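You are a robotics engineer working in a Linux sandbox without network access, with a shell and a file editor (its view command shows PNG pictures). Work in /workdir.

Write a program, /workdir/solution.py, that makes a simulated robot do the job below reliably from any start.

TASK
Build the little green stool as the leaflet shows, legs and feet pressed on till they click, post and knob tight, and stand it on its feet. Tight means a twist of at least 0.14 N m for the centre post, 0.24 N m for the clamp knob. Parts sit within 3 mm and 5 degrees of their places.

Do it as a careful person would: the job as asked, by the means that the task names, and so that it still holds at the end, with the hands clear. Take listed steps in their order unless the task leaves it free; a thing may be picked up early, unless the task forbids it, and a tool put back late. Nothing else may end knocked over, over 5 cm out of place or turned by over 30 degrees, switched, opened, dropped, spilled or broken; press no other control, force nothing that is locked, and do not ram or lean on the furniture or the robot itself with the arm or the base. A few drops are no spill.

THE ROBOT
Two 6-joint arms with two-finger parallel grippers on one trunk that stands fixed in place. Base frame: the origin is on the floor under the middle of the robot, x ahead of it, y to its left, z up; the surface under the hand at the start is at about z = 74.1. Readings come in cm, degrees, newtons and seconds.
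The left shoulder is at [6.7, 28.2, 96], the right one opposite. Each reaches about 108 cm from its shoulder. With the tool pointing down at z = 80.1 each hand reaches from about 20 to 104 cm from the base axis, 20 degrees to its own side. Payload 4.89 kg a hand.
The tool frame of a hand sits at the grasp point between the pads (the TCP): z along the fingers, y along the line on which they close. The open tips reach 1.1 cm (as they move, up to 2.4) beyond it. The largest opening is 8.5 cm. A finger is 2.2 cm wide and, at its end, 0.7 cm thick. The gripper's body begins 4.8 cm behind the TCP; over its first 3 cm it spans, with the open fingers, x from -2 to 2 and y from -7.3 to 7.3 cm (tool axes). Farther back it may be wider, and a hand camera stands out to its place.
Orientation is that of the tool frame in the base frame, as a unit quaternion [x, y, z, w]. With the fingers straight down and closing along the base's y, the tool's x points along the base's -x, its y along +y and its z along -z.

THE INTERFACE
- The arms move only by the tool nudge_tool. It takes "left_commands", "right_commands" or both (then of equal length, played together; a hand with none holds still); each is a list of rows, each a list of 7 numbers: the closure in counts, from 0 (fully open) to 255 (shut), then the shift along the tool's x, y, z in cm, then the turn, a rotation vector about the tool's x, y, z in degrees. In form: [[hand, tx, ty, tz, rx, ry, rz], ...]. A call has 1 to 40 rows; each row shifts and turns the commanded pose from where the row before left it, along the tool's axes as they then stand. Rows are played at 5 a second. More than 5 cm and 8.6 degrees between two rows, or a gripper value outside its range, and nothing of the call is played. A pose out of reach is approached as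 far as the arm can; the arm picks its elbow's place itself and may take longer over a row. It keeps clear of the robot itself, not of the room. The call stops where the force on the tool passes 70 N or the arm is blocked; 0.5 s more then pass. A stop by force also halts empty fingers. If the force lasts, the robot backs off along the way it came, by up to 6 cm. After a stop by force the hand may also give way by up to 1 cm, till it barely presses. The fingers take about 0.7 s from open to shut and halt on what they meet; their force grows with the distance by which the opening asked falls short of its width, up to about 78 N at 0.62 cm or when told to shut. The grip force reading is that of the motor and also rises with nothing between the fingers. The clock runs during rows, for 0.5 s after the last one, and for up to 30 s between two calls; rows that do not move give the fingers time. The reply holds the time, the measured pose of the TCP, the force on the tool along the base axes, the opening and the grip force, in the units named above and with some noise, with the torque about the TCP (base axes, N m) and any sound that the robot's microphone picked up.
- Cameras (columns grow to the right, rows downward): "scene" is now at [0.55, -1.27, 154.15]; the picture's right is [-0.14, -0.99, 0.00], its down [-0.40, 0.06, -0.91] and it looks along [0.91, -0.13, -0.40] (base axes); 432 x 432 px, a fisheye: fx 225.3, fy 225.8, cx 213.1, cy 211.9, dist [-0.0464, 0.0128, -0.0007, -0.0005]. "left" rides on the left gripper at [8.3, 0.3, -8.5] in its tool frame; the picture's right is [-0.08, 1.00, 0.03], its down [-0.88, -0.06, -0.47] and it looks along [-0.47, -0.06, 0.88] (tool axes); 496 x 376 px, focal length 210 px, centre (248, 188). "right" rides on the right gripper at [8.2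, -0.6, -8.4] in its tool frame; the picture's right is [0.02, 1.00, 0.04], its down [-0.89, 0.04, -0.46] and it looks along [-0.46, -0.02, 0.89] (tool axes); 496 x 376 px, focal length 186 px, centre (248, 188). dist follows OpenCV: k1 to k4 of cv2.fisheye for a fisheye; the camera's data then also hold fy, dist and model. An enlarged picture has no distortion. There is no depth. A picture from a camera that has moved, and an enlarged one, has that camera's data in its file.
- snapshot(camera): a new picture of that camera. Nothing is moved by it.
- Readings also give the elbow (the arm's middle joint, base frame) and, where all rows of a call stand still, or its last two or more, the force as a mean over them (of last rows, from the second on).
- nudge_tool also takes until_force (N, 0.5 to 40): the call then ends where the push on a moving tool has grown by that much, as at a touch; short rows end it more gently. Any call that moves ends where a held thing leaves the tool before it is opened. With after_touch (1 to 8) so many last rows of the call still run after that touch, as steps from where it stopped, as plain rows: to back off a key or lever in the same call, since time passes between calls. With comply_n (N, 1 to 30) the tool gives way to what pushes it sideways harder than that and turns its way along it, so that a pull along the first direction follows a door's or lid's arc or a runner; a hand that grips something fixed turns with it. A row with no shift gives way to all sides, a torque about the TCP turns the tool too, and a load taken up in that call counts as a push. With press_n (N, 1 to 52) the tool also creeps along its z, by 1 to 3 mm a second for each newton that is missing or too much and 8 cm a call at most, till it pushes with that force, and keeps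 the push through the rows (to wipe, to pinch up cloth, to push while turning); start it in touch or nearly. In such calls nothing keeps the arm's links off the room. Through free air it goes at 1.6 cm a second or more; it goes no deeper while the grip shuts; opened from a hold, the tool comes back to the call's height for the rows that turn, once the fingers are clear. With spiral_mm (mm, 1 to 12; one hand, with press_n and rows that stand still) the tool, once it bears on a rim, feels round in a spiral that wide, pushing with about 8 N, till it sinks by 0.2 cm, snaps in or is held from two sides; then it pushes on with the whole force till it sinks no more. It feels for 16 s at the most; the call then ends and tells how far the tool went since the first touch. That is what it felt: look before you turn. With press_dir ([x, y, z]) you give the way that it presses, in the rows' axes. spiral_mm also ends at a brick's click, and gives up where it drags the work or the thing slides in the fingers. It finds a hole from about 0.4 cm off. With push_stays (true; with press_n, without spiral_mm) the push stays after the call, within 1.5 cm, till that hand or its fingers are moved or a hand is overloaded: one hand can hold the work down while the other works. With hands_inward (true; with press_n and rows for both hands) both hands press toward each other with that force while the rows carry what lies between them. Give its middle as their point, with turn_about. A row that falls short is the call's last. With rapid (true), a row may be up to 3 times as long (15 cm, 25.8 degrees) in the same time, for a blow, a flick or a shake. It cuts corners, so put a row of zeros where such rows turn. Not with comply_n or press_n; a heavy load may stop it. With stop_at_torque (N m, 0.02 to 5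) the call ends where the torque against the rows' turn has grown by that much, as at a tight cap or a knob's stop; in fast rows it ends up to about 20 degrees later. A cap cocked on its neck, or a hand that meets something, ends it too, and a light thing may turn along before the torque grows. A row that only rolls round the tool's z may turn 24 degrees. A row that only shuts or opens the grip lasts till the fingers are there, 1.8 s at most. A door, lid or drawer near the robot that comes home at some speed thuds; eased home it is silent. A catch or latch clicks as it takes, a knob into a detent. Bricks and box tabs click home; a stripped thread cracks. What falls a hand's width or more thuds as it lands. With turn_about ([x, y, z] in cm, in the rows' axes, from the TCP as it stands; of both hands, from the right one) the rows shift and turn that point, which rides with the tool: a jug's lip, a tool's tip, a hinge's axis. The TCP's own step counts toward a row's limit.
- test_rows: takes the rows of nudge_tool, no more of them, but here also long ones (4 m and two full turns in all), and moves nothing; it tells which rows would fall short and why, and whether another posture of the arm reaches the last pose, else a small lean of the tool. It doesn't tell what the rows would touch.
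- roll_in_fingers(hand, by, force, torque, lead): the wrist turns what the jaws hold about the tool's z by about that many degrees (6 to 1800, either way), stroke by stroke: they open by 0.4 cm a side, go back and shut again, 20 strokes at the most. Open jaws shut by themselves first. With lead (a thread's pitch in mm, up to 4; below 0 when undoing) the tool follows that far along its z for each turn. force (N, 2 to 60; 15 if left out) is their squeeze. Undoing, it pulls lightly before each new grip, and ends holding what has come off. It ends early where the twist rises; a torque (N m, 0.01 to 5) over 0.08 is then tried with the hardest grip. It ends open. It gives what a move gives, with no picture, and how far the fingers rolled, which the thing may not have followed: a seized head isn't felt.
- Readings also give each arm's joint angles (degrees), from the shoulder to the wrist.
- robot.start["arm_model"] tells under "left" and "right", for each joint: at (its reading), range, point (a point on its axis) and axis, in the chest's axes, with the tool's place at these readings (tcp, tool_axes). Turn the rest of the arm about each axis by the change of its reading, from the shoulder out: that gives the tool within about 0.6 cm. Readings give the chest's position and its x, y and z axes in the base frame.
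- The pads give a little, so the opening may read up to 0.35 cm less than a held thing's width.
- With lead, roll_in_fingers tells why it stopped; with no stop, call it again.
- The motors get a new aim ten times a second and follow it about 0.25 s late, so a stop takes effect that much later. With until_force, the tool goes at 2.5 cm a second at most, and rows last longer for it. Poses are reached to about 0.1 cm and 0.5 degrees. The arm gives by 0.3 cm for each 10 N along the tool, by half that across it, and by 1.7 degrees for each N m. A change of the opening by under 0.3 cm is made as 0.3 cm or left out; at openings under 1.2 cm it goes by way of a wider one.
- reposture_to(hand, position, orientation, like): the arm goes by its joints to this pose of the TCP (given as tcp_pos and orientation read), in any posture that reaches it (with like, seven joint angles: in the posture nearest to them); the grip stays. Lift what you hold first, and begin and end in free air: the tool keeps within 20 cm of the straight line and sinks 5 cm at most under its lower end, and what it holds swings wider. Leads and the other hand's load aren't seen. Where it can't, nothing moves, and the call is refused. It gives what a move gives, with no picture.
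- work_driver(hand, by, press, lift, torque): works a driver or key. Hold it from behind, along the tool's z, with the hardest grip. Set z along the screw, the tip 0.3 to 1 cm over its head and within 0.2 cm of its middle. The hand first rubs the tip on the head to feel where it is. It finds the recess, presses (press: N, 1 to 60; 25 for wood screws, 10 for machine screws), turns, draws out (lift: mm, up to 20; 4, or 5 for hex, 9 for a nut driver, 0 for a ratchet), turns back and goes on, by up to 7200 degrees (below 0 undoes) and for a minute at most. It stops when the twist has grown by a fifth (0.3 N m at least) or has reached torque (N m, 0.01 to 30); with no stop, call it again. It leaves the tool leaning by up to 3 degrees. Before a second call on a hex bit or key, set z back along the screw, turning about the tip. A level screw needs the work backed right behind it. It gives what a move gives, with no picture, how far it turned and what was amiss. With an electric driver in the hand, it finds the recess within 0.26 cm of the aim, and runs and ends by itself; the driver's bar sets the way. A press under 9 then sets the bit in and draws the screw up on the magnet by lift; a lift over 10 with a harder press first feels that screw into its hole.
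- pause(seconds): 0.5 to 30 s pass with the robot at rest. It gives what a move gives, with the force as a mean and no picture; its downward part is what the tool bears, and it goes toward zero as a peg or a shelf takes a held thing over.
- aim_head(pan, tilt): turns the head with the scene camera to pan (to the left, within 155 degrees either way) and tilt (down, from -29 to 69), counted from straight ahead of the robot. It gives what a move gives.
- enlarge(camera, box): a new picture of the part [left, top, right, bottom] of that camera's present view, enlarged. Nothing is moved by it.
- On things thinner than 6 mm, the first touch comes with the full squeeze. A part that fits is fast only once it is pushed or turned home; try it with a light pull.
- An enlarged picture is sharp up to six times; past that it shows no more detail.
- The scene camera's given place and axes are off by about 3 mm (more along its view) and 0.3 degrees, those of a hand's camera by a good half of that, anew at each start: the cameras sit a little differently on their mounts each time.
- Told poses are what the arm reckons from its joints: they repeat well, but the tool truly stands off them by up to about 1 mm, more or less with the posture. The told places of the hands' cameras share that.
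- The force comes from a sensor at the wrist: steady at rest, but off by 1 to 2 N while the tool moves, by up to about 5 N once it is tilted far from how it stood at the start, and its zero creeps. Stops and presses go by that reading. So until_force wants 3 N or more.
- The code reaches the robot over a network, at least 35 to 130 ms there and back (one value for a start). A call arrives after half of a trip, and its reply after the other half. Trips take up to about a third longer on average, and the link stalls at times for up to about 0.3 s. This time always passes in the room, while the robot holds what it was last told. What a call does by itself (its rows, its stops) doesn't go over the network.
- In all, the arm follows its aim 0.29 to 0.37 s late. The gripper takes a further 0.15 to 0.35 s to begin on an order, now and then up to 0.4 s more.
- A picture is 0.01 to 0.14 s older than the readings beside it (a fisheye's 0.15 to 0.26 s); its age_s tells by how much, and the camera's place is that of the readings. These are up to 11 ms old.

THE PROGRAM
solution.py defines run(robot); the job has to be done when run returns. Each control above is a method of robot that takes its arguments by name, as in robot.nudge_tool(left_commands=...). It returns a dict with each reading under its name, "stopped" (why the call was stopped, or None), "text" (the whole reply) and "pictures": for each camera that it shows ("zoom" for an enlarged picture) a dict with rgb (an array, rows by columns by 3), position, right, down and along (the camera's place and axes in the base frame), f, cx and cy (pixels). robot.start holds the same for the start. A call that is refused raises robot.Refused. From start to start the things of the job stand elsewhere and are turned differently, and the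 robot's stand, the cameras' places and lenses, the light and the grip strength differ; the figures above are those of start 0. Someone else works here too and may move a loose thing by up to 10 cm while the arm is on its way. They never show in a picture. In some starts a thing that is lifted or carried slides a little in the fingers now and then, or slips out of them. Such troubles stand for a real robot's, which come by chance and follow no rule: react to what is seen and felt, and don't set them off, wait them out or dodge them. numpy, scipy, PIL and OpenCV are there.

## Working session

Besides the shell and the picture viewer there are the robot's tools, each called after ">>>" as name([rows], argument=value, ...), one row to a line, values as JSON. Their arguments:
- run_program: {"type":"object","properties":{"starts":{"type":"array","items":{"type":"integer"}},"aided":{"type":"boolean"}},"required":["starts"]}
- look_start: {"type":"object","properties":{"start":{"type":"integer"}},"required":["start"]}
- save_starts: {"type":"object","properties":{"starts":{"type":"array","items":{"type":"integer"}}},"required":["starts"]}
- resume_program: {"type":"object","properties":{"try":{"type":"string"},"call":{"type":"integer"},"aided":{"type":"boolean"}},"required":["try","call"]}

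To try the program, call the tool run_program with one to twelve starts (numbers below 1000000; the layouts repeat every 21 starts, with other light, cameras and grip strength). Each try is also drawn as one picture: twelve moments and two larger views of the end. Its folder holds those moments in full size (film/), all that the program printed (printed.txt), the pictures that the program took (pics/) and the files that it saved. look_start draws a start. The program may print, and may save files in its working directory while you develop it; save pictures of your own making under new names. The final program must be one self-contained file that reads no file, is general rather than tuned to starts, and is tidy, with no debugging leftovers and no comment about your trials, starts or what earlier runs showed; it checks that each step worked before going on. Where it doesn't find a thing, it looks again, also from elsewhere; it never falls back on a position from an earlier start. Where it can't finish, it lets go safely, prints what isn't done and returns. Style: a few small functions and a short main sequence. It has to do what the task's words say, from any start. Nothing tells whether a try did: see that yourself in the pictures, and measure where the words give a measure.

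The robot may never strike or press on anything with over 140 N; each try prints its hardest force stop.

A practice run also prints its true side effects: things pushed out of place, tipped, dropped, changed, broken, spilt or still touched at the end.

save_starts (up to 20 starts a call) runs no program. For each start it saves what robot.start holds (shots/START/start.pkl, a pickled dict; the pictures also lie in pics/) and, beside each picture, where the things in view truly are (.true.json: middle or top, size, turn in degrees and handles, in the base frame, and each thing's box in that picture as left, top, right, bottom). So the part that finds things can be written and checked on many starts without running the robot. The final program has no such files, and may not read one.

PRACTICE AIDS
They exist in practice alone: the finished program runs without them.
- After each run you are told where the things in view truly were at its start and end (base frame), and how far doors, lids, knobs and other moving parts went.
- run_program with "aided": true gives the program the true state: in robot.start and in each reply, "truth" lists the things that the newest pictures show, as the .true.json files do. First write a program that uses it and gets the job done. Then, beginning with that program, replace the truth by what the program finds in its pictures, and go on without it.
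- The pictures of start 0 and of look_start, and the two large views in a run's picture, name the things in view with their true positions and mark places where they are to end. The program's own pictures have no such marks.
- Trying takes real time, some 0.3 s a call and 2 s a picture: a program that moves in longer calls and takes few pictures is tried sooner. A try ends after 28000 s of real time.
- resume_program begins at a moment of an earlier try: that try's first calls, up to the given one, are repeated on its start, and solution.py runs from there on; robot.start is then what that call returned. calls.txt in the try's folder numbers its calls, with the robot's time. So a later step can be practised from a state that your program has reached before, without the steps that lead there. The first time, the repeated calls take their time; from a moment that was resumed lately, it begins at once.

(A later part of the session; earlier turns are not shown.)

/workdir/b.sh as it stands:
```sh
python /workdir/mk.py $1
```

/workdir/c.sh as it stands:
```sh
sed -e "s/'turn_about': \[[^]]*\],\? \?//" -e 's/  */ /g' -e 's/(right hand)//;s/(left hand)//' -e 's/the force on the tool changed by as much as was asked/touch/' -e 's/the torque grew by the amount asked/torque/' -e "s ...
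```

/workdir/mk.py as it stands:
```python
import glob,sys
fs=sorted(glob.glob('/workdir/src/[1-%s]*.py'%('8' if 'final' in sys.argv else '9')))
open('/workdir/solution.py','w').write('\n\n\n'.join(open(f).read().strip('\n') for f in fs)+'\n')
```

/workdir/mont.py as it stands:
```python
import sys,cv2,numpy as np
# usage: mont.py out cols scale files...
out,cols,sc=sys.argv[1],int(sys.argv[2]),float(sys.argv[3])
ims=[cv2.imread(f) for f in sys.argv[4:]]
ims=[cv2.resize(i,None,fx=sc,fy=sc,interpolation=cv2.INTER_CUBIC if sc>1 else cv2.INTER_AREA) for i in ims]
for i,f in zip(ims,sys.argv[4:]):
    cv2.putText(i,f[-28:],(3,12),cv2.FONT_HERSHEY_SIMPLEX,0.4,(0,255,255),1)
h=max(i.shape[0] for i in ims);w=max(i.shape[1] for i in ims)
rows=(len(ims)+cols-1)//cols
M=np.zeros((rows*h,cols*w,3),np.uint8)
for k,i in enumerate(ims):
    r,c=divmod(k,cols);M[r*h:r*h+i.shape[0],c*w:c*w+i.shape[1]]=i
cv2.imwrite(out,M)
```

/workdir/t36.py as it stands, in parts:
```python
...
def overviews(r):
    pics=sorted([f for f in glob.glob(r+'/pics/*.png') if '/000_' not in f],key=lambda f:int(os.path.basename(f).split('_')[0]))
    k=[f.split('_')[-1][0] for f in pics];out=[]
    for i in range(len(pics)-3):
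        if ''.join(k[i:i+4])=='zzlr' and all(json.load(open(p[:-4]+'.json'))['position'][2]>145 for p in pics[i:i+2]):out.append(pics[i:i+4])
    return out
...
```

>>> run_program(starts=[206,207,208,209,210,211,212,213,214,215,224,239])

```text
start 206: the program ran to its end; ended at 1178 s after 670 calls; force stops 0; side effects: none; picture: runs/083_start206/film.png
truly, at the start (base frame, cm): stool seat middle [81.4, -22.6, 76.6], turned 6.0 degrees; cross brace middle [88.7, -65.0, 76.7], turned -155.0 degrees; centre post middle [72.4, 18.6, 76.9], turned 103.0 degrees; stool leg middle [80.4, 13.5, 77.1], turned -9.0 degrees; stool leg middle [75.3, -4.2, 76.9], turned -57.0 degrees; stool leg middle [101.9, 16.7, 76.3], turned 56.0 degrees; stool leg middle [104.6, 5.6, 76.3], turned 21.0 degrees; clamp knob middle [76.1, 7.1, 76.5], turned -60.0 degrees; rubber foot middle [69.3, -42.6, 75.9], turned -106.0 degrees; rubber foot middle [67.8, -59.2, 76.7], turned -88.0 degrees; rubber foot middle [77.0, -49.0, 76.7], turned 171.0 degrees; rubber foot middle [74.0, -53.5, 76.7], turned 127.0 degrees; stool leg insert middle [83.5, 6.1, 76.3], turned -101.0 degrees
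truly, at the end (base frame, cm): stool seat middle [80.6, -26.1, 88.7], turned -12.0 degrees; cross brace middle [80.6, -26.2, 81.2], turned 168.0 degrees; stool leg middle [90.2, -22.0, 82.8], turned 14.0 degrees; stool leg middle [71.0, -30.2, 82.8], turned 16.0 degrees; stool leg middle [73.5, -18.5, 82.8], turned -61.0 degrees; clamp knob middle [80.6, -26.1, 79.7], turned -59.0 degrees; rubber foot middle [90.2, -22.0, 75.9], turned 164.0 degrees; rubber foot middle [71.0, -30.2, 75.9], turned -35.0 degrees; rubber foot middle [73.5, -18.4, 75.9], turned 26.0 degrees
Mishap: the left hand missed the leg.
Mishap: the right hand missed the leg.
The stool is built and stands on its feet.

start 207: the program ran to its end; ended at 560 s after 320 calls; force stops 0; side effects: none; picture: runs/083_start207/film.png
truly, at the start (base frame, cm): stool seat middle [88.4, -10.0, 76.6], turned -180.0 degrees; cross brace middle [88.2, -39.7, 76.3], turned -166.0 degrees; centre post middle [79.6, 33.6, 76.0], turned 156.0 degrees; stool leg middle [93.3, 38.1, 76.3], turned -94.0 degrees; stool leg middle [74.0, 23.9, 77.1], turned 144.0 degrees; stool leg middle [102.6, 30.9, 76.3], turned -100.0 degrees; stool leg middle [105.4, 16.7, 76.3], turned 55.0 degrees; clamp knob middle [73.0, 14.3, 76.4], turned -94.0 degrees; rubber foot middle [68.0, -26.8, 76.6], turned -160.0 degrees; rubber foot middle [66.7, -47.8, 76.6], turned 147.0 degrees; rubber foot middle [70.6, -33.9, 76.6], turned 94.0 degrees; rubber foot middle [65.5, -38.9, 76.6], turned 149.0 degrees; stool brace insert middle [77.7, -38.4, 75.4], turned -95.0 degrees; stool leg insert middle [85.9, 19.8, 76.3], turned -91.0 degrees
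truly, at the end (base frame, cm): stool seat middle [75.9, -7.9, 76.6], turned -102.0 degrees; cross brace middle [88.2, -39.7, 76.3], turned -166.0 degrees; centre post middle [75.9, -7.9, 81.2], turned -109.0 degrees; stool leg middle [80.0, -17.7, 82.6], turned -116.0 degrees; stool leg middle [68.1, -15.1, 82.6], turned -24.0 degrees; stool leg middle [71.7, 1.8, 82.6], turned 170.0 degrees; stool leg middle [113.4, 19.6, 76.3], turned -58.0 degrees; clamp knob middle [73.0, 14.6, 76.4], turned -94.0 degrees; rubber foot middle [68.0, -26.8, 76.6], turned -160.0 degrees; rubber foot middle [66.7, -47.8, 76.6], turned 147.0 degrees; rubber foot middle [70.6, -33.9, 76.6], turned 94.0 degrees; rubber foot middle [65.5, -38.9, 76.6], turned 149.0 degrees
Mishap: the leg is no longer where it was seen.
Mishap: there is no way to take a leg.
Mishap: there is no way to take a leg.
Mishap: there is no way to take a leg.
Mishap: there is no way to take a leg.
Mishap: there is no way to take a leg.
Mishap: there is no way to take a leg.
Mishap: there is no way to take a leg.
Mishap: there is no way to take a leg.
Not done: fit a leg, fit a brace, fit a knob, tighten the knob, fit a foot, fit a foot, fit a foot, fit a foot, stand the stool on its feet.

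start 208: the program ran to its end; ended at 1155 s after 657 calls; force stops 0; side effects: none; picture: runs/083_start208/film.png
truly, at the start (base frame, cm): stool seat middle [87.8, -5.3, 75.9], turned -109.0 degrees; cross brace middle [87.0, -34.5, 75.8], turned -20.0 degrees; centre post middle [75.4, 25.0, 76.1], turned -113.0 degrees; stool leg middle [85.9, 30.2, 82.2], turned 153.0 degrees; stool leg middle [84.0, 35.8, 76.4], turned -177.0 degrees; stool leg middle [105.8, 25.2, 75.6], turned -106.0 degrees; stool leg middle [102.7, 32.6, 81.4], turned -146.0 degrees; clamp knob middle [89.1, 14.6, 75.7], turned 178.0 degrees; rubber foot middle [73.3, -24.9, 75.9], turned 84.0 degrees; rubber foot middle [67.1, -41.1, 75.9], turned 74.0 degrees; rubber foot middle [72.0, -30.1, 75.9], turned 117.0 degrees; rubber foot middle [70.2, -34.9, 75.9], turned 66.0 degrees; stool leg insert middle [85.5, 25.3, 75.6], turned -89.0 degrees; stool brace insert middle [80.5, -36.2, 74.7], turned -104.0 degrees
truly, at the end (base frame, cm): stool seat middle [87.4, -5.1, 88.2], turned -146.0 degrees; cross brace middle [87.4, -5.0, 80.5], turned 34.0 degrees; stool leg middle [76.8, -4.8, 82.1], turned 128.0 degrees; stool leg middle [91.2, 4.9, 82.1], turned -29.0 degrees; stool leg middle [83.6, -15.0, 82.1], turned 0.0 degrees; rubber foot middle [91.2, 4.9, 75.1], turned -31.0 degrees; rubber foot middle [76.8, -4.8, 75.1], turned -11.0 degrees; rubber foot middle [83.6, -15.0, 75.1], turned 33.0 degrees
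Mishap: the right hand missed the post.
The stool is built and stands on its feet.

start 209: the program ran to its end; ended at 1079 s after 636 calls; force stops 0; side effects: none; picture: runs/083_start209/film.png
truly, at the start (base frame, cm): stool seat middle [84.0, 0.8, 75.6], turned 13.0 degrees; cross brace middle [92.2, -37.6, 75.4], turned -98.0 degrees; centre post middle [65.1, 30.3, 75.9], turned 57.0 degrees; stool leg middle [66.4, 24.6, 81.7], turned -148.0 degrees; stool leg middle [63.5, 36.3, 75.3], turned -156.0 degrees; stool leg middle [92.6, 35.2, 75.3], turned -92.0 degrees; stool leg middle [92.2, 22.2, 75.3], turned -123.0 degrees; clamp knob middle [67.0, -26.4, 75.5], turned -11.0 degrees; rubber foot middle [62.1, 16.4, 75.6], turned -161.0 degrees; rubber foot middle [66.9, -42.1, 75.6], turned 173.0 degrees; rubber foot middle [73.4, -45.8, 75.6], turned -26.0 degrees; rubber foot middle [71.2, -37.8, 75.6], turned 102.0 degrees; stool leg insert middle [73.2, 25.7, 75.3], turned -74.0 degrees
truly, at the end (base frame, cm): stool seat middle [79.1, -3.3, 87.6], turned 162.0 degrees; cross brace middle [79.1, -3.3, 80.1], turned -18.0 degrees; stool leg middle [69.1, -6.3, 81.7], turned -35.0 degrees; stool leg middle [72.9, 5.0, 81.7], turned 86.0 degrees; stool leg middle [85.2, -11.7, 81.7], turned -85.0 degrees; stool leg middle [89.0, -0.3, 81.7], turned -79.0 degrees; rubber foot middle [69.1, -6.3, 74.8], turned -24.0 degrees; rubber foot middle [85.2, -11.7, 74.8], turned -176.0 degrees; rubber foot middle [72.9, 5.0, 74.8], turned 161.0 degrees; rubber foot middle [89.0, -0.3, 74.8], turned 171.0 degrees
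Mishap: the foot slipped out of the right hand.
The stool is built and stands on its feet.

start 210: the program ran to its end; ended at 1074 s after 599 calls; force stops 0; side effects: none; picture: runs/083_start210/film.png
truly, at the start (base frame, cm): stool seat middle [76.5, -11.6, 75.9], turned -103.0 degrees; cross brace middle [76.2, -54.3, 75.8], turned -158.0 degrees; centre post middle [67.9, 19.5, 76.1], turned 19.0 degrees; stool leg middle [74.9, 31.4, 75.9], turned -14.0 degrees; stool leg middle [75.8, 13.9, 82.1], turned -60.0 degrees; stool leg middle [87.5, 30.8, 75.6], turned 179.0 degrees; stool leg middle [93.7, 18.8, 75.6], turned 81.0 degrees; clamp knob middle [63.4, 10.4, 75.8], turned -104.0 degrees; rubber foot middle [66.3, -30.0, 76.0], turned -119.0 degrees; rubber foot middle [61.8, -45.1, 76.0], turned 179.0 degrees; rubber foot middle [69.6, -35.3, 76.0], turned -117.0 degrees; rubber foot middle [74.2, -36.0, 76.0], turned 69.0 degrees; stool leg insert middle [76.1, 18.7, 75.6], turned -99.0 degrees; stool brace insert middle [76.8, -40.9, 74.8], turned -106.0 degrees
truly, at the end (base frame, cm): stool seat middle [79.9, -10.9, 87.9], turned -172.0 degrees; cross brace middle [79.9, -10.9, 80.5], turned -172.0 degrees; stool leg middle [70.7, -6.1, 82.0], turned 109.0 degrees; stool leg middle [87.5, -3.8, 82.0], turned 53.0 degrees; stool leg middle [72.4, -18.0, 82.0], turned 99.0 degrees; rubber foot middle [87.5, -3.8, 75.2], turned 13.0 degrees; rubber foot middle [70.7, -6.1, 75.2], turned -7.0 degrees; rubber foot middle [72.4, -18.0, 75.2], turned -69.0 degrees
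The stool is built and stands on its feet.

start 211: the program ran to its end; ended at 1106 s after 615 calls; force stops 0; side effects: none; picture: runs/083_start211/film.png
truly, at the start (base frame, cm): stool seat middle [82.2, -6.9, 76.0], turned -79.0 degrees; cross brace middle [92.9, -42.0, 75.9], turned 1.0 degrees; centre post middle [81.6, 6.0, 75.5], turned 101.0 degrees; stool leg middle [71.1, 25.8, 76.5], turned -47.0 degrees; stool leg middle [71.1, 18.6, 76.5], turned -36.0 degrees; stool leg middle [92.2, 40.9, 75.7], turned 57.0 degrees; stool leg middle [99.0, 30.7, 75.7], turned -103.0 degrees; clamp knob middle [73.6, -46.5, 75.9], turned -45.0 degrees; rubber foot middle [75.5, 15.7, 76.1], turned 19.0 degrees; rubber foot middle [70.0, -35.3, 76.0], turned 121.0 degrees; rubber foot middle [95.7, -25.0, 75.3], turned -21.0 degrees; rubber foot middle [65.4, -46.3, 75.9], turned 44.0 degrees; stool leg insert middle [81.0, 21.1, 75.7], turned -77.0 degrees; stool brace insert middle [79.6, -37.1, 74.8], turned -86.0 degrees
truly, at the end (base frame, cm): stool seat middle [82.1, -7.9, 87.9], turned -7.0 degrees; cross brace middle [82.1, -7.9, 80.5], turned 172.0 degrees; stool leg middle [72.9, -12.7, 82.1], turned 87.0 degrees; stool leg middle [89.6, -14.9, 82.1], turned -109.0 degrees; stool leg middle [91.2, -3.1, 82.1], turned 109.0 degrees; stool leg middle [74.5, -0.9, 82.1], turned -143.0 degrees; rubber foot middle [74.5, -0.9, 75.3], turned 150.0 degrees; rubber foot middle [72.9, -12.7, 75.3], turned -49.0 degrees; rubber foot middle [91.2, -3.1, 75.3], turned 29.0 degrees; rubber foot middle [89.6, -14.9, 75.3], turned -67.0 degrees
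Mishap: the fingers met something beside the leg.
The stool is built and stands on its feet.

start 212: the program ran to its end; ended at 1146 s after 637 calls; force stops 0; side effects: ks leg1 on the floor; picture: runs/083_start212/film.png
truly, at the start (base frame, cm): stool seat middle [84.1, -4.3, 76.5], turned -1.0 degrees; cross brace middle [83.5, -41.7, 76.5], turned -100.0 degrees; centre post middle [65.2, 11.1, 76.0], turned 80.0 degrees; stool leg middle [77.7, 27.3, 77.0], turned -177.0 degrees; stool leg middle [68.1, 30.7, 76.8], turned 125.0 degrees; stool leg middle [94.3, 39.0, 76.2], turned -111.0 degrees; stool leg middle [98.2, 16.5, 76.2], turned 12.0 degrees; clamp knob middle [75.1, 22.2, 76.3], turned -128.0 degrees; rubber foot middle [64.9, -30.4, 76.5], turned -117.0 degrees; rubber foot middle [65.8, -50.8, 76.5], turned 146.0 degrees; rubber foot middle [65.8, -36.0, 76.5], turned -129.0 degrees; rubber foot middle [62.8, -45.9, 76.5], turned -4.0 degrees; stool leg insert middle [82.3, 20.0, 76.2], turned -93.0 degrees; stool brace insert middle [76.2, -40.2, 75.3], turned -94.0 degrees
truly, at the end (base frame, cm): stool seat middle [72.6, -10.6, 76.5], turned 88.0 degrees; cross brace middle [83.5, -41.7, 76.5], turned -100.0 degrees; centre post middle [72.6, -10.6, 81.1], turned 76.0 degrees; stool leg middle [66.4, -18.8, 82.4], turned -4.0 degrees; stool leg middle [36.7, 116.1, 2.2], turned -118.0 degrees; stool leg middle [78.3, -19.3, 82.4], turned -73.0 degrees; stool leg middle [78.9, -2.4, 82.4], turned 4.0 degrees; clamp knob middle [74.9, 22.2, 76.3], turned -128.0 degrees; rubber foot middle [64.9, -30.4, 76.5], turned -117.0 degrees; rubber foot middle [65.8, -50.8, 76.5], turned 146.0 degrees; rubber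 foot middle [65.8, -36.0, 76.5], turned -129.0 degrees; rubber foot middle [62.8, -45.9, 76.5], turned -4.0 degrees
Mishap: the leg slipped out of the left hand.
Mishap: the leg slipped out of the left hand.
Mishap: no leg is to be seen.
Mishap: no leg is to be seen.
Mishap: no leg is to be seen.
Mishap: no leg is to be seen.
Mishap: no leg is to be seen.
Mishap: no leg is to be seen.
Mishap: no leg is to be seen.
Mishap: no leg is to be seen.
Mishap: no leg is to be seen.
Not done: fit a leg, fit a brace, fit a knob, tighten the knob, fit a foot, fit a foot, fit a foot, fit a foot, stand the stool on its feet.

start 213: the program ran to its end; ended at 1039 s after 620 calls; force stops 0; side effects: none; picture: runs/083_start213/film.png
truly, at the start (base frame, cm): stool seat middle [87.1, -12.3, 75.5], turned -43.0 degrees; cross brace middle [90.3, -47.7, 75.7], turned 38.0 degrees; centre post middle [77.7, -2.8, 75.0], turned -44.0 degrees; stool leg middle [84.4, 37.7, 75.2], turned -86.0 degrees; stool leg middle [77.4, 18.1, 76.0], turned -3.0 degrees; stool leg middle [106.2, 12.5, 75.2], turned -154.0 degrees; stool leg middle [91.8, 13.0, 81.6], turned 3.0 degrees; clamp knob middle [70.6, 21.6, 75.4], turned -114.0 degrees; rubber foot middle [75.0, -31.8, 75.6], turned 76.0 degrees; rubber foot middle [67.4, -46.1, 75.6], turned 119.0 degrees; rubber foot middle [75.8, -39.1, 75.6], turned -105.0 degrees; rubber foot middle [69.0, -35.4, 75.6], turned -78.0 degrees; stool brace insert middle [81.7, -39.8, 74.4], turned -107.0 degrees; stool leg insert middle [82.8, 17.1, 75.2], turned -85.0 degrees
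truly, at the end (base frame, cm): stool seat middle [83.2, -8.0, 87.4], turned 177.0 degrees; cross brace middle [83.2, -8.0, 80.0], turned 176.0 degrees; stool leg middle [91.2, -14.4, 81.6], turned -67.0 degrees; stool leg middle [92.0, -2.6, 81.6], turned -89.0 degrees; stool leg middle [75.2, -1.5, 81.6], turned 97.0 degrees; stool leg middle [74.4, -13.4, 81.6], turned 173.0 degrees; rubber foot middle [92.0, -2.6, 74.8], turned 16.0 degrees; rubber foot middle [91.2, -14.4, 74.8], turned -106.0 degrees; rubber foot middle [75.2, -1.5, 74.8], turned -77.0 degrees; rubber foot middle [74.4, -13.4, 74.8], turned -106.0 degrees
The stool is built and stands on its feet.

start 214: the program ran to its end; ended at 1112 s after 659 calls; force stops 0; side effects: none; picture: runs/083_start214/film.png
truly, at the start (base frame, cm): stool seat middle [87.9, -1.7, 74.9], turned 101.0 degrees; cross brace middle [92.9, -39.6, 74.9], turned 70.0 degrees; centre post middle [64.5, 4.9, 74.4], turned -109.0 degrees; stool leg middle [67.0, 37.5, 74.9], turned -8.0 degrees; stool leg middle [64.7, 19.8, 75.3], turned 72.0 degrees; stool leg middle [97.3, 20.9, 74.6], turned 4.0 degrees; stool leg middle [93.3, 27.3, 74.6], turned 0.0 degrees; clamp knob middle [74.9, -47.0, 74.8], turned 22.0 degrees; rubber foot middle [75.5, -24.8, 75.0], turned 55.0 degrees; rubber foot middle [72.7, -34.2, 75.0], turned 11.0 degrees; rubber foot middle [72.2, -29.9, 75.0], turned -76.0 degrees; rubber foot middle [69.0, 24.0, 74.9], turned 127.0 degrees; stool brace insert middle [83.2, -35.4, 73.8], turned -87.0 degrees; stool leg insert middle [77.9, 26.2, 74.6], turned -83.0 degrees
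truly, at the end (base frame, cm): stool seat middle [82.2, -2.1, 86.8], turned 158.0 degrees; cross brace middle [82.1, -2.2, 79.4], turned -22.0 degrees; stool leg middle [92.2, 0.3, 80.9], turned 3.0 degrees; stool leg middle [87.8, -10.8, 80.9], turned 146.0 degrees; stool leg middle [72.2, -4.5, 80.9], turned -118.0 degrees; stool leg middle [76.5, 6.5, 80.9], turned -66.0 degrees; rubber foot middle [76.5, 6.5, 74.2], turned 103.0 degrees; rubber foot middle [87.8, -10.8, 74.2], turned -78.0 degrees; rubber foot middle [92.2, 0.3, 74.2], turned -16.0 degrees; rubber foot middle [72.2, -4.5, 74.2], turned 107.0 degrees
Mishap: the seat slipped out of the right hand.
Mishap: the seat is no longer where it was seen.
The stool is built and stands on its feet.

start 215: the program ran to its end; ended at 1087 s after 653 calls; force stops 0; side effects: none; picture: runs/083_start215/film.png
truly, at the start (base frame, cm): stool seat middle [83.2, 1.4, 75.5], turned 103.0 degrees; cross brace middle [85.8, -33.6, 75.6], turned 112.0 degrees; centre post middle [72.1, 33.9, 75.8], turned 1.0 degrees; stool leg middle [67.9, 27.2, 76.0], turned 95.0 degrees; stool leg middle [77.1, 50.0, 75.3], turned 94.0 degrees; stool leg middle [101.6, 32.3, 75.3], turned -157.0 degrees; stool leg middle [92.8, 43.9, 75.3], turned 45.0 degrees; clamp knob middle [71.0, -28.0, 75.5], turned -139.0 degrees; rubber foot middle [70.0, -20.6, 75.6], turned -100.0 degrees; rubber foot middle [71.5, -40.4, 75.6], turned 17.0 degrees; rubber foot middle [73.0, 17.9, 75.6], turned -169.0 degrees; rubber foot middle [73.1, -33.4, 75.6], turned 121.0 degrees; stool leg insert middle [78.9, 28.0, 75.3], turned -78.0 degrees; stool brace insert middle [80.2, -30.1, 74.5], turned -78.0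 degrees
truly, at the end (base frame, cm): stool seat middle [78.7, 0.5, 87.2], turned -178.0 degrees; cross brace middle [78.7, 0.5, 80.0], turned -179.0 degrees; stool leg middle [86.9, 6.5, 81.5], turned -62.0 degrees; stool leg middle [70.3, 6.1, 81.5], turned 86.0 degrees; stool leg middle [70.6, -5.6, 81.5], turned -39.0 degrees; rubber foot middle [70.3, 6.1, 74.8], turned -75.0 degrees; rubber foot middle [70.6, -5.6, 74.8], turned -10.0 degrees; rubber foot middle [86.9, 6.5, 74.8], turned 175.0 degrees
Mishap: the seat slipped out of the left hand.
Mishap: the right hand missed the foot.
The stool is built and stands on its feet.

start 224: the program ran to its end; ended at 1293 s after 743 calls; force stops 0; side effects: none; picture: runs/083_start224/film.png
truly, at the start (base frame, cm): stool seat middle [87.5, 9.3, 76.2], turned -126.0 degrees; cross brace middle [86.7, -23.3, 76.2], turned 94.0 degrees; centre post middle [64.1, 44.5, 76.4], turned 180.0 degrees; stool leg middle [74.9, 28.5, 76.2], turned -143.0 degrees; stool leg middle [83.0, 51.5, 82.1], turned -48.0 degrees; stool leg middle [100.5, 38.8, 75.9], turned 133.0 degrees; stool leg middle [91.7, 54.2, 75.9], turned 117.0 degrees; clamp knob middle [74.5, -8.7, 76.1], turned 56.0 degrees; rubber foot middle [73.8, -20.7, 76.3], turned -113.0 degrees; rubber foot middle [72.9, -14.4, 76.3], turned -162.0 degrees; rubber foot middle [67.3, 30.3, 76.2], turned 93.0 degrees; stool leg insert middle [77.7, 40.5, 75.9], turned -81.0 degrees; stool brace insert middle [83.4, -19.1, 75.1], turned -94.0 degrees
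truly, at the end (base frame, cm): stool seat middle [81.8, 10.0, 87.7], turned 0.0 degrees; cross brace middle [81.8, 10.0, 80.6], turned -180.0 degrees; stool leg middle [73.7, 4.2, 82.1], turned -131.0 degrees; stool leg middle [73.6, 15.7, 82.1], turned -29.0 degrees; stool leg middle [90.0, 15.8, 82.1], turned -90.0 degrees; rubber foot middle [90.0, 15.7, 75.5], turned 47.0 degrees; rubber foot middle [73.6, 15.7, 75.5], turned -133.0 degrees; rubber foot middle [73.7, 4.2, 75.5], turned 86.0 degrees; desk fan vanes middle [45.3, -75.3, 121.9], turned to 0.0 degrees (shut 0.0, open 180.0); desk fan speed dial middle [45.1, -72.5, 100.1], turned to 0.0 degrees (shut 0.0, open 120.0)
truly, parts that move: desk fan vanes turns from 0 (shut) to 180 (open) degrees: 0 at the start, 0 to 0 on the way, 0 at the end; desk fan speed dial turns from 0 (shut) to 120 (open) degrees: 0 at the start, 0 to 0 on the way, 0 at the end
Mishap: the post slipped out of the right hand.
Mishap: the post slipped out of the left hand.
Mishap: the post slipped out of the left hand.
Mishap: the post slipped out of the left hand.
Mishap: the seat slipped out of the left hand.
The stool is built and stands on its feet.

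start 239: the program ran to its end; ended at 1056 s after 594 calls; force stops 0; side effects: none; picture: runs/083_start239/film.png
truly, at the start (base frame, cm): stool seat middle [85.9, 3.4, 75.2], turned 12.0 degrees; cross brace middle [94.7, -25.8, 75.4], turned 107.0 degrees; centre post middle [74.2, 33.3, 75.4], turned 59.0 degrees; stool leg middle [70.9, 39.5, 74.9], turned -144.0 degrees; stool leg middle [85.7, 22.3, 81.1], turned 115.0 degrees; stool leg middle [99.0, 31.3, 74.9], turned -78.0 degrees; stool leg middle [102.2, 40.8, 74.9], turned -74.0 degrees; clamp knob middle [76.1, -21.0, 75.1], turned -162.0 degrees; rubber foot middle [81.1, -28.6, 75.3], turned -168.0 degrees; rubber foot middle [80.5, -33.9, 75.3], turned 124.0 degrees; rubber foot middle [75.8, 17.5, 75.2], turned -66.0 degrees; stool leg insert middle [83.9, 26.6, 74.9], turned -73.0 degrees; stool brace insert middle [90.4, -27.2, 74.1], turned -73.0 degrees
truly, at the end (base frame, cm): stool seat middle [87.3, -0.1, 86.7], turned -160.0 degrees; cross brace middle [87.3, -0.1, 79.5], turned 20.0 degrees; stool leg middle [77.7, 2.5, 81.0], turned 134.0 degrees; stool leg middle [92.9, 8.1, 81.0], turned -102.0 degrees; stool leg middle [81.6, -8.2, 81.0], turned 144.0 degrees; rubber foot middle [77.7, 2.5, 74.5], turned 144.0 degrees; rubber foot middle [81.6, -8.2, 74.5], turned -25.0 degrees; rubber foot middle [92.9, 8.1, 74.5], turned 72.0 degrees
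The stool is built and stands on its feet.
```

```bash
cd /workdir && sh b.sh final; for s in 207; do grep -n -B22 -A30 -m1 'PRINT Mishap' runs/083_start$s/log.txt | sh c.sh 170; done; echo; grep -n -B12 'PRINT Mishap: the leg slipped' runs/083_start212/log.txt | sh c.sh 170; grep -n STRAY runs/083_start212/log.txt | head -3 | sh c.sh
```

```text
342-LOAD leg [71.91 1.78 87.22] ax[0.01 0.01 1. ] q0.97 held [ 0.18 -0.04 12.5 ] [-0.01 -0. -1. ]
345-SEAT seat [75.91 -8.01 76.56] ax[0. 0. 1.] q0.67 free q0.84 tilt1.4
346- #257 t439 R2 [71.64, 1.92, 91.57] F[-1.0, -0.3, 0.2] Mz0.02 op2.4/44 q7=-69
347- #258 t441 R2 [71.64, 1.92, 91.56] F[-1.2, -0.3, -0.3] Mz0.03 op2.4/44 q7=-69
348-HOME [71.63 1.87 87.65]
349- #259 t445 {until_force: 5} R17 [71.65, 1.81, 87.7] F[-1.3, -0.7, 1.9] Mz0.01 op2.4/44 q7=-69 stopped in row 17 : touch
350- #260 t447 {press_n: 30} R8 [71.69, 1.86, 87.68] F[-3.5, -2.4, 28.6] Mz0.0 op2.4/44 q7=-69
351- #261 t449 {press_n: 52} R8 [71.72, 1.92, 87.57] F[-5.7, -1.9, 50.8] Mz0.0 op2.4/44 q7=-69 heard: snap
352- #262 t451 R4 [71.66, 1.82, 87.58] F[0.9, 0.9, 2.8] Mz0.02 op2.4/44 q7=-69
353- #263 t452 R1 [71.65, 1.79, 87.51] F[-0.6, 0.0, -0.3] Mz0.02 op4.25/0 q7=-69
354- #264 t454 R4 [71.62, 1.77, 91.41] F[-0.7, -0.3, 0.0] Mz0.02 op4.25/0 q7=-69
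355-== mount leg real 506
356-GRASP right seat [75.91 -8.01 83.25] [-0. -0. -1.] w5.8 held [ 0. -0. 8.56]
357-== pick real 506
358-GRASP left leg [102.6 13.75 77.67] [ 0.52 0.13 -0.84] w8.0 held [ 3.76 0. -0.88]
359- #265 t458 R17 [47.95, -33.04, 119.97] F[-0.4, -0.2, -0.3] Mz0.0 op4.25/0 q7=-6
360- #266 t462 L15 [93.94, 17.88, 91.22] F[-1.0, -0.2, -2.4] Mz0.03 op8.03/0 q7=20
362- #268 t464 L7 [98.7, 12.72, 84.05] F[-0.9, -0.5, -1.8] Mz0.07 op8.03/0 q7=23
364:PRINT Mishap: the leg is no longer where it was seen.
365-== free_hands real 516
366- #270 t466 L1 [98.7, 12.72, 84.06] F[-0.8, -0.4, -1.7] Mz0.05 op8.51/0 q7=23
367- #271 t467 L4 [95.61, 11.99, 89.14] F[-1.6, -0.2, -2.0] Mz0.02 op8.51/0 q7=24
368- #272 t471 L17 [48.11, 33.05, 120.19] F[-0.1, 1.0, -0.9] Mz-0.03 op8.51/0 q7=-6
371- #275 t474 L11 [70.02, 23.97, 111.86] F[-1.1, -0.2, -2.7] Mz-0.06 op8.51/0 q7=-76 R11 [70.09, -44.07, 111.97] F[-1.3, 0.2, -1.4] Mz0.09 op8.47/0 q7=-95
374-SURVEY table 74.70 scale 1.026 
375- seat [75.95 -7.91 76.56] ax[0. 0. 1.] q0.71 
376- brace [ 88.27 -39.78 76.49] ax[ 0.09 -0.02 1. ] q0.43 
377- leg [114.1 19.47 76.27] ax[0.84 0.54 0. ] q0.47 
378- knob [73.12 14.49 76.56] ax[ 0.02 -0.03 1. ] q0.83 
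379- foot [ 66.84 -47.67 76.68] ax[ 0.01 -0.02 1. ] q0.62 
380- foot [ 65.64 -38.81 76.73] ax[-0. 0.02 1. ] q0.61 
381- foot [ 68.08 -26.73 76.7 ] ax[-0. 0.03 1. ] q0.60 
382- foot [ 70.7 -33.86 76.67] ax[0.01 0.04 1. ] q0.59
383-== mount leg real 529
384-GRASP right seat [75.95 -7.91 83.25] [-0. -0. -1.] w5.8 held [-0. -0. 8.56]
385-== pick real 529
386-PRINT Mishap: there is no way to take a leg.
387-== free_hands real 529
388- #278 t482 L11 [48.0, 32.89, 120.15] F[0.0, 1.4, -0.8] Mz-0.01 op8.51/0 q7=-6 R11 [47.93, -32.96, 120.01] F[-0.7, -1.3, 0.5] Mz0.01 op8.47/0 q7=-6
391- #281 t485 L14 [75.82, 11.51, 112.05] F[-0.7, 0.3, -2.2] Mz-0.03 op8.51/0 q7=-68 R14 [83.52, -27.78, 111.91] F[-1.2, -0.2, -1.1] Mz0.11 op8.47/0 q7=-81
394-SURVEY table 74.70 scale 1.026 

294- #217 t377 L5 [71.47, 32.38, 85.28] F[0.4, 0.4, 0.1] Mz0.02 op6.52/0 q7=-2
296-SEEN leg [67.1 30.76 76.77] ax[-0.99 -0.02 -0.14] q0.94 q2 0.98 
297-GRASP left leg [69.81 30.82 78.17] [ 0.14 0. -0.99] w4.8 held [-4.33 -0. 1.01]
298- #219 t379 L5 [68.72, 30.84, 85.61] F[0.4, -0.3, 0.0] Mz0.01 op4.8/0 q7=-1
299- #220 t380 L3 [69.31, 30.85, 81.81] F[-0.2, -0.6, -0.4] Mz0.01 op4.8/0 q7=-0
300- #221 t382 {until_force: 5} L10 [69.85, 30.81, 78.13] F[0.0, 0.2, -0.3] Mz0.01 op4.8/0 q7=-1
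301- #222 t384 L1 [69.84, 30.81, 78.13] F[0.2, 0.0, -0.2] Mz0.01 op3.28/0 q7=-1
302- #223 t385 L1 [69.84, 30.81, 78.13] F[0.2, -0.2, -0.2] Mz0.01 op3.0/0 q7=-1
303- #224 t387 L1 [69.84, 30.81, 78.14] F[-0.3, 0.1, 0.1] Mz0.01 op2.95/40 q7=-1
304- #225 FAILED [69.81, 30.81, 82.11] 0.0 31.3 [47.96, -33.04, 119.88] 4.12 0.1
305:PRINT Mishap: the leg slipped out of the left hand.
--
344- #250 t437 L4 [96.8, 16.41, 85.41] F[-0.2, -0.2, -0.6] Mz0.02 op6.48/0 q7=108
346-SEEN leg [98.2 16.44 76.33] ax[-0.21 0.98 0. ] q0.97 q2 0.98 
347-GRASP left leg [98.44 14.14 77.96] [ 0.21 -0.3 -0.93] w4.8 held [ 4.07 -0. 3.22]
348- #252 t439 L3 [96.92, 16.41, 85.02] F[-0.3, 0.9, -0.3] Mz0.01 op4.8/0 q7=109
349- #253 t440 L3 [97.64, 15.21, 81.36] F[-0.2, 1.2, -0.9] Mz-0.01 op4.8/0 q7=109
350- #254 t443 {until_force: 5} L10 [98.55, 14.2, 77.95] F[-0.1, 0.7, -0.1] Mz0.0 op4.8/0 q7=110
351- #255 t444 L1 [98.54, 14.2, 77.95] F[-0.4, 0.3, 0.6] Mz0.02 op3.28/0 q7=110
352- #256 t445 L1 [98.55, 14.21, 77.91] F[-0.8, 0.7, 0.0] Mz0.05 op3.44/0 q7=110
353- #257 t447 L1 [98.59, 14.14, 77.95] F[1.3, 1.4, 0.4] Mz-0.12 op3.12/40 q7=110
354- #258 FAILED [98.55, 14.08, 81.89] 0.0 31.5 [48.01, -32.86, 120.04] 8.53 0.2
355:PRINT Mishap: the leg slipped out of the left hand.
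338:STRAY None
388:STRAY None
515:STRAY None
```

```bash
cd /workdir && for s in 214 215 224; do echo $s; grep -n -B5 'PRINT Mishap: the seat slipped' runs/083_start$s/log.txt | sh c.sh 150; done; grep -n -E 'PRINT Mishap: the post|STRAY|GRASP . *post|GRASP .* post|FAILED' runs/083_start224/log.txt | sh c.sh 170
```

```text
214
369- #273 t472 {until_force: 5} R10 [76.6, -9.94, 81.45] F[-0.4, -0.3, 0.1] Mz-0.01 op5.88/0 q7=14
370- #274 t473 R1 [76.6, -9.94, 81.45] F[-0.4, -0.4, 0.3] Mz-0.01 op4.4/0 q7=14
371- #275 t475 R1 [76.6, -9.94, 81.45] F[-0.5, 0.0, 0.1] Mz-0.01 op4.08/0 q7=14
372- #276 t476 R1 [76.6, -9.93, 81.45] F[-0.4, -0.2, 0.4] Mz-0.01 op2.56/54 q7=14
373- #277 FAILED [48.14, 32.93, 120.1] 6.56 0.1 [76.56, -9.95, 85.21] 0.72 53.0
374:PRINT Mishap: the seat slipped out of the right hand.
215
83- #50 t84 L1 [75.64, 8.07, 78.47] F[-0.1, -0.1, 0.3] Mz0.01 op4.03/0 q7=65
84- #51 t85 L1 [75.63, 8.08, 78.49] F[-1.0, -0.4, 1.6] Mz-0.06 op3.95/88 q7=65
85- #52 t87 L5 [75.65, 8.09, 82.46] F[0.1, -0.2, -4.4] Mz-0.01 op3.95/88 q7=65
86-== set_down real 88
87- #53 FAILED [67.67, 6.3, 84.96] 0.0 63.5 [47.94, -32.96, 119.94] 8.51 0.1
88:PRINT Mishap: the seat slipped out of the left hand.
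224
969-SEAT seat [76.61 9.64 83.15] ax[ 0.82 0.55 -0.13] q0.74 free q0.80 tilt97.4
970- #709 t1227 {until_force: 6} L11 [76.96, 9.84, 91.84] F[0.0, 0.4, 0.4] Mz0.03 op4.85/0 q7=-44
971- #710 t1228 L1 [76.97, 9.83, 91.85] F[-1.9, 0.4, 0.5] Mz0.06 op2.38/36 q7=-44
972- #711 FAILED [80.94, 3.03, 95.9] 0.0 29.0 [48.0, -33.04, 119.93] 8.51 0.1
973:PRINT Mishap: the seat slipped out of the left hand.
93:GRASP left post [64.29 46.89 77.41] [-0. -0.02 -1. ] w4.3 held [ 1.93 -0. 1.23]
99:GRASP left post [64.23 46.84 77.55] [ 0. 0. -1.] w4.3 held [ 1.93 -0. 1.24]
129: #86 FAILED [48.05, 33.01, 120.03] 4.22 0.0 [72.02, 8.15, 85.56] 0.0 26.1
130:PRINT Mishap: the post slipped out of the right hand.
167:STRAY post [70.17 13.28 76.69] ax[ 0.13 0.96 -0.24] q0.84
170:GRASP left post [70.04 12.33 78.2 ] [-0.03 -0.24 -0.97] w4.3 held [ 1.93 -0. 1.24]
182: #118 FAILED [75.68, 6.75, 86.69] 0.0 28.6 [48.02, -32.99, 120.11] 8.51 0.0
183:PRINT Mishap: the post slipped out of the left hand.
220:STRAY post [77.21 7.79 76.1 ] ax[-0.49 0.87 0.01] q0.68
223:GRASP left post [76.74 7.51 77.33] [-0.01 0.01 -1. ] w4.3 held [ 3.22 -0. 1.24]
239: #154 FAILED [81.18, 2.2, 87.13] 0.0 25.9 [47.89, -33.04, 119.92] 8.51 0.0
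240:PRINT Mishap: the post slipped out of the left hand.
277:STRAY post [74.46 4. 77.07] ax[ 0.71 -0.64 0.28] q0.81
280:GRASP left post [72.91 4.66 77.89] [ 0.21 -0.19 -0.96] w4.3 held [1.93 0. 1.23]
287: #183 FAILED [71.47, 5.93, 85.25] 0.0 2.0 [48.0, -33.0, 119.95] 8.51 0.1
288:PRINT Mishap: the post slipped out of the left hand.
325:STRAY post [73.45 4.13 77.66] ax[ 0.73 -0.68 0.11] q0.83
328:GRASP left post [72.42 5.1 78.74] [ 0.08 -0.08 -0.99] w4.3 held [1.93 0. 1.23]
972: #711 FAILED [80.94, 3.03, 95.9] 0.0 29.0 [48.0, -33.04, 119.93] 8.51 0.1
```

```bash
cd /workdir && sed -n '170,183p;223,240p;280,288p' runs/083_start224/log.txt | sh c.sh 150; R=runs/083_start207; ls $R/v02[6-7]*; python mont.py /tmp/m.png 1 0.8 $R/v0040_survey.jpg $R/v0269_seen.jpg $R/v0277_survey.jpg
```

```text
GRASP left post [70.04 12.33 78.2 ] [-0.03 -0.24 -0.97] w4.3 held [ 1.93 -0. 1.24]
 #109 t192 L15 [70.36, 14.25, 85.42] F[0.8, 0.5, -0.1] Mz-0.02 op4.39/0 q7=90
 #110 t193 L3 [70.15, 13.19, 81.81] F[0.6, 0.1, -0.1] Mz-0.03 op4.39/0 q7=91
 #111 t196 {until_force: 5} L10 [70.02, 12.33, 78.21] F[0.9, 0.2, 0.2] Mz-0.02 op4.39/0 q7=92
 #112 t197 L1 [70.05, 12.33, 78.36] F[1.7, 0.1, 2.6] Mz-0.02 op2.84/1 q7=92
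 #113 t199 L1 [70.01, 12.35, 78.39] F[-1.0, 0.4, 4.9] Mz0.0 op2.48/10 q7=92
 #114 t200 L1 [70.01, 12.35, 78.38] F[-1.0, 0.1, 5.4] Mz0.02 op2.48/33 q7=92
 #115 t203 L10 [70.38, 14.53, 87.95] F[0.8, 0.1, -0.4] Mz-0.04 op2.48/34 q7=90
LOAD post [70.47 15.36 86.35] ax[ 0.12 0.96 -0.25] q0.90 held [2. 0.01 1.38] [-1. 0. -0.]
== hand_over real 206
 #118 FAILED [75.68, 6.75, 86.69] 0.0 28.6 [48.02, -32.99, 120.11] 8.51 0.0
PRINT Mishap: the post slipped out of the left hand.
GRASP left post [76.74 7.51 77.33] [-0.01 0.01 -1. ] w4.3 held [ 3.22 -0. 1.24]
 #141 t256 L17 [76.87, 7.61, 84.74] F[0.6, 0.3, 0.1] Mz0.03 op4.32/0 q7=136
 #142 t258 L3 [76.86, 7.46, 81.05] F[0.4, 0.7, 0.8] Mz0.02 op4.32/0 q7=136
 #143 t260 {until_force: 5} L10 [76.72, 7.53, 78.1] F[-0.1, 0.2, 1.6] Mz0.0 op4.32/0 q7=136 stopped in row 10 : touch
 #144 t262 L4 [76.7, 7.54, 78.31] F[0.3, 0.2, 0.3] Mz-0.01 op4.32/0 q7=136
 #145 t263 L1 [76.72, 7.55, 78.33] F[0.9, 0.6, 0.7] Mz-0.01 op2.84/0 q7=136
 #146 t265 L1 [76.72, 7.55, 78.32] F[0.4, 0.0, -0.2] Mz0.0 op4.32/0 q7=136
 #147 t266 {until_force: 9} L4 [76.76, 7.54, 78.09] F[0.5, 0.0, 1.2] Mz-0.01 op4.32/0 q7=136 stopped in row 4 : touch
 #148 t267 L1 [76.73, 7.54, 78.16] F[1.0, 0.1, 2.2] Mz-0.01 op2.84/0 q7=136
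 #149 t269 L1 [76.74, 7.54, 78.06] F[0.7, 0.6, -0.1] Mz0.0 op2.57/1 q7=136
 #150 t270 L1 [76.75, 7.54, 78.09] F[0.6, 0.2, 0.6] Mz0.0 op2.48/36 q7=136
 #151 t273 L10 [76.71, 7.39, 88.01] F[0.6, 0.4, -0.8] Mz-0.01 op2.48/36 q7=136
LOAD post [76.79 7.22 86.03] ax[-0.5 0.87 -0.01] q0.89 held [3.4 0.01 2.02] [-1. -0. 0.01]
== hand_over real 277
 #154 FAILED [81.18, 2.2, 87.13] 0.0 25.9 [47.89, -33.04, 119.92] 8.51 0.0
PRINT Mishap: the post slipped out of the left hand.
GRASP left post [72.91 4.66 77.89] [ 0.21 -0.19 -0.96] w4.3 held [1.93 0. 1.23]
 #177 t326 L14 [71.39, 6.15, 85.07] F[0.1, 0.0, 1.1] Mz-0.03 op4.39/0 q7=-26
 #178 t328 L3 [72.15, 5.42, 81.41] F[-0.1, 0.4, 0.8] Mz-0.04 op4.39/0 q7=-25
 #179 t331 {until_force: 5} L10 [72.91, 4.74, 78.28] F[0.4, -0.3, 2.1] Mz-0.07 op4.39/0 q7=-25 stopped in row 10 : touch
 #180 t332 L1 [72.89, 4.77, 78.37] F[1.0, 0.8, 3.4] Mz-0.02 op2.84/0 q7=-25
 #181 t333 L1 [72.89, 4.77, 78.4] F[1.2, 0.5, 4.1] Mz-0.06 op2.48/4 q7=-25
 #182 t335 L1 [72.89, 4.78, 78.4] F[0.7, 0.9, 3.6] Mz-0.06 op2.48/33 q7=-25
 #183 FAILED [71.47, 5.93, 85.25] 0.0 2.0 [48.0, -33.0, 119.95] 8.51 0.1
PRINT Mishap: the post slipped out of the left hand.
runs/083_start207/v0277_survey.jpg[ WARN:0@0.009] global loadsave.cpp:275 findDecoder imread_('runs/083_start207/v0040_survey.jpg'): can't open/read file: check file path/integrity
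[ WARN:0@0.009] global loadsave.cpp:275 findDecoder imread_('runs/083_start207/v0269_seen.jpg'): can't open/read file: check file path/integrity
Traceback (most recent call last):
  File "/workdir/mont.py", line 5, in <module>
    ims=[cv2.resize(i,None,fx=sc,fy=sc,interpolation=cv2.INTER_CUBIC if sc>1 else cv2.INTER_AREA) for i in ims]
         ~~~~~~~~~~^^^^^^^^^^^^^^^^^^^^^^^^^^^^^^^^^^^^^^^^^^^^^^^^^^^^^^^^^^^^^^^^^^^^^^^^^^^^^^
cv2.error: OpenCV(4.12.0) /io/opencv/modules/imgproc/src/resize.cpp:4208: error: (-215:Assertion failed) !ssize.empty() in function 'resize'
```

View /tmp/m.png

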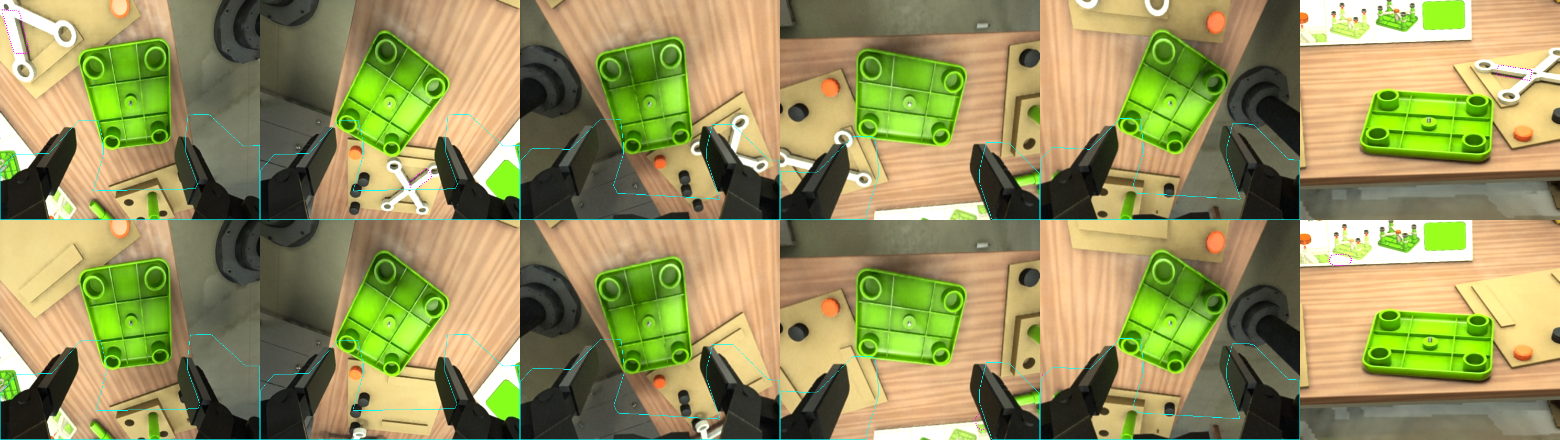

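```bash
cd /workdir && R=runs/083_start207; ls $R/*survey.jpg | head -4; grep -E '^GRASP|^     leg|^SEEN leg' $R/log.txt | sed -n '5,28p' | sh c.sh 120; python - <<'E'
from t36 import *
r='runs/083_start207';o=overviews(r);pics=sorted(glob.glob(r+'/pics/*.png'));i=pics.index(o[3][0])
os.system('python mont.py /tmp/m.png 3 0.9 '+' '.join([o[2][0],o[2][2],pics[i-2],pics[i-1],o[3][0],o[3][2]]))
E
```

```text
runs/083_start207/v0029_survey.jpg
runs/083_start207/v0041_survey.jpg
runs/083_start207/v0277_survey.jpg
runs/083_start207/v0283_survey.jpg
 leg [74.15 23.73 77.11] ax[-0.75 0.66 -0. ] q0.77 
 leg [105.05 16.37 76.45] ax[0.57 0.82 0.01] q0.71 
 leg [93.39 37.99 76.34] ax[-1. 0.07 0.01] q0.70 
 leg [102.47 30.71 76.42] ax[-0.17 -0.98 0.01] q0.69 
GRASP right seat [ 79.67 -16.21 79.5 ] [ 0. 0. -1.] w5.8 held [-0. 10.67 4.79]
GRASP right seat [ 79.67 -16.21 79.5 ] [ 0. 0. -1.] w5.8 held [-0. 10.67 4.79]
GRASP right seat [ 79.69 -16.28 79.45] [ 0. 0. -1.] w5.8 held [-0. 10.67 4.79]
GRASP left post [82.06 32.63 77.73] [-0.05 -0.13 -0.99] w4.3 held [-2.03 0. 1.63]
GRASP left post [81.98 32.66 77.41] [-0.05 -0.13 -0.99] w4.3 held [-2.03 0. 1.63]
GRASP right seat [75.91 -8.01 83.23] [ 0. 0. -1.] w5.8 held [0. 0. 8.56]
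GRASP left leg [94.88 37.89 77.33] [-0.01 0. -1. ] w4.8 held [-5.91 0. 1.01]
SEEN leg [93.28 37.97 76. ] ax[-1. 0.08 -0.02] q0.86 q2 0.89 
GRASP left leg [96.2 37.74 77.07] [ 0.02 -0. -1. ] w4.8 held [-4.43 0. 1.01]
GRASP right seat [76.06 -8. 83.25] [-0. -0. -1.] w5.8 held [-0. -0. 8.56]
GRASP left leg [77.79 20.5 78.12] [ 0. -0. -1.] w4.8 held [ 2.51 -0. 1.01]
SEEN leg [73.83 23.67 76.84] ax[-0.74 0.67 0. ] q0.92 q2 0.93 
GRASP left leg [77.46 20.4 77.84] [-0. 0. -1.] w4.8 held [ 2.51 -0. 1.01]
GRASP right seat [76.04 -8.07 83.24] [ 0. 0. -1.] w5.8 held [0. 0. 8.56]
GRASP left leg [102.48 33.73 78.17] [ 0.27 -0.06 -0.96] w4.8 held [4.43 0. 1.85]
SEEN leg [102.75 30.83 76.24] ax[-0.17 -0.98 0. ] q0.94 q2 0.96 
GRASP left leg [102.76 33.84 78. ] [ 0.27 -0.05 -0.96] w4.8 held [4.43 0. 1.85]
GRASP right seat [75.91 -8.01 83.25] [-0. -0. -1.] w5.8 held [ 0. -0. 8.56]
GRASP left leg [102.6 13.75 77.67] [ 0.52 0.13 -0.84] w8.0 held [ 3.76 0. -0.88]
 leg [114.1 19.47 76.27] ax[0.84 0.54 0. ] q0.47 
```

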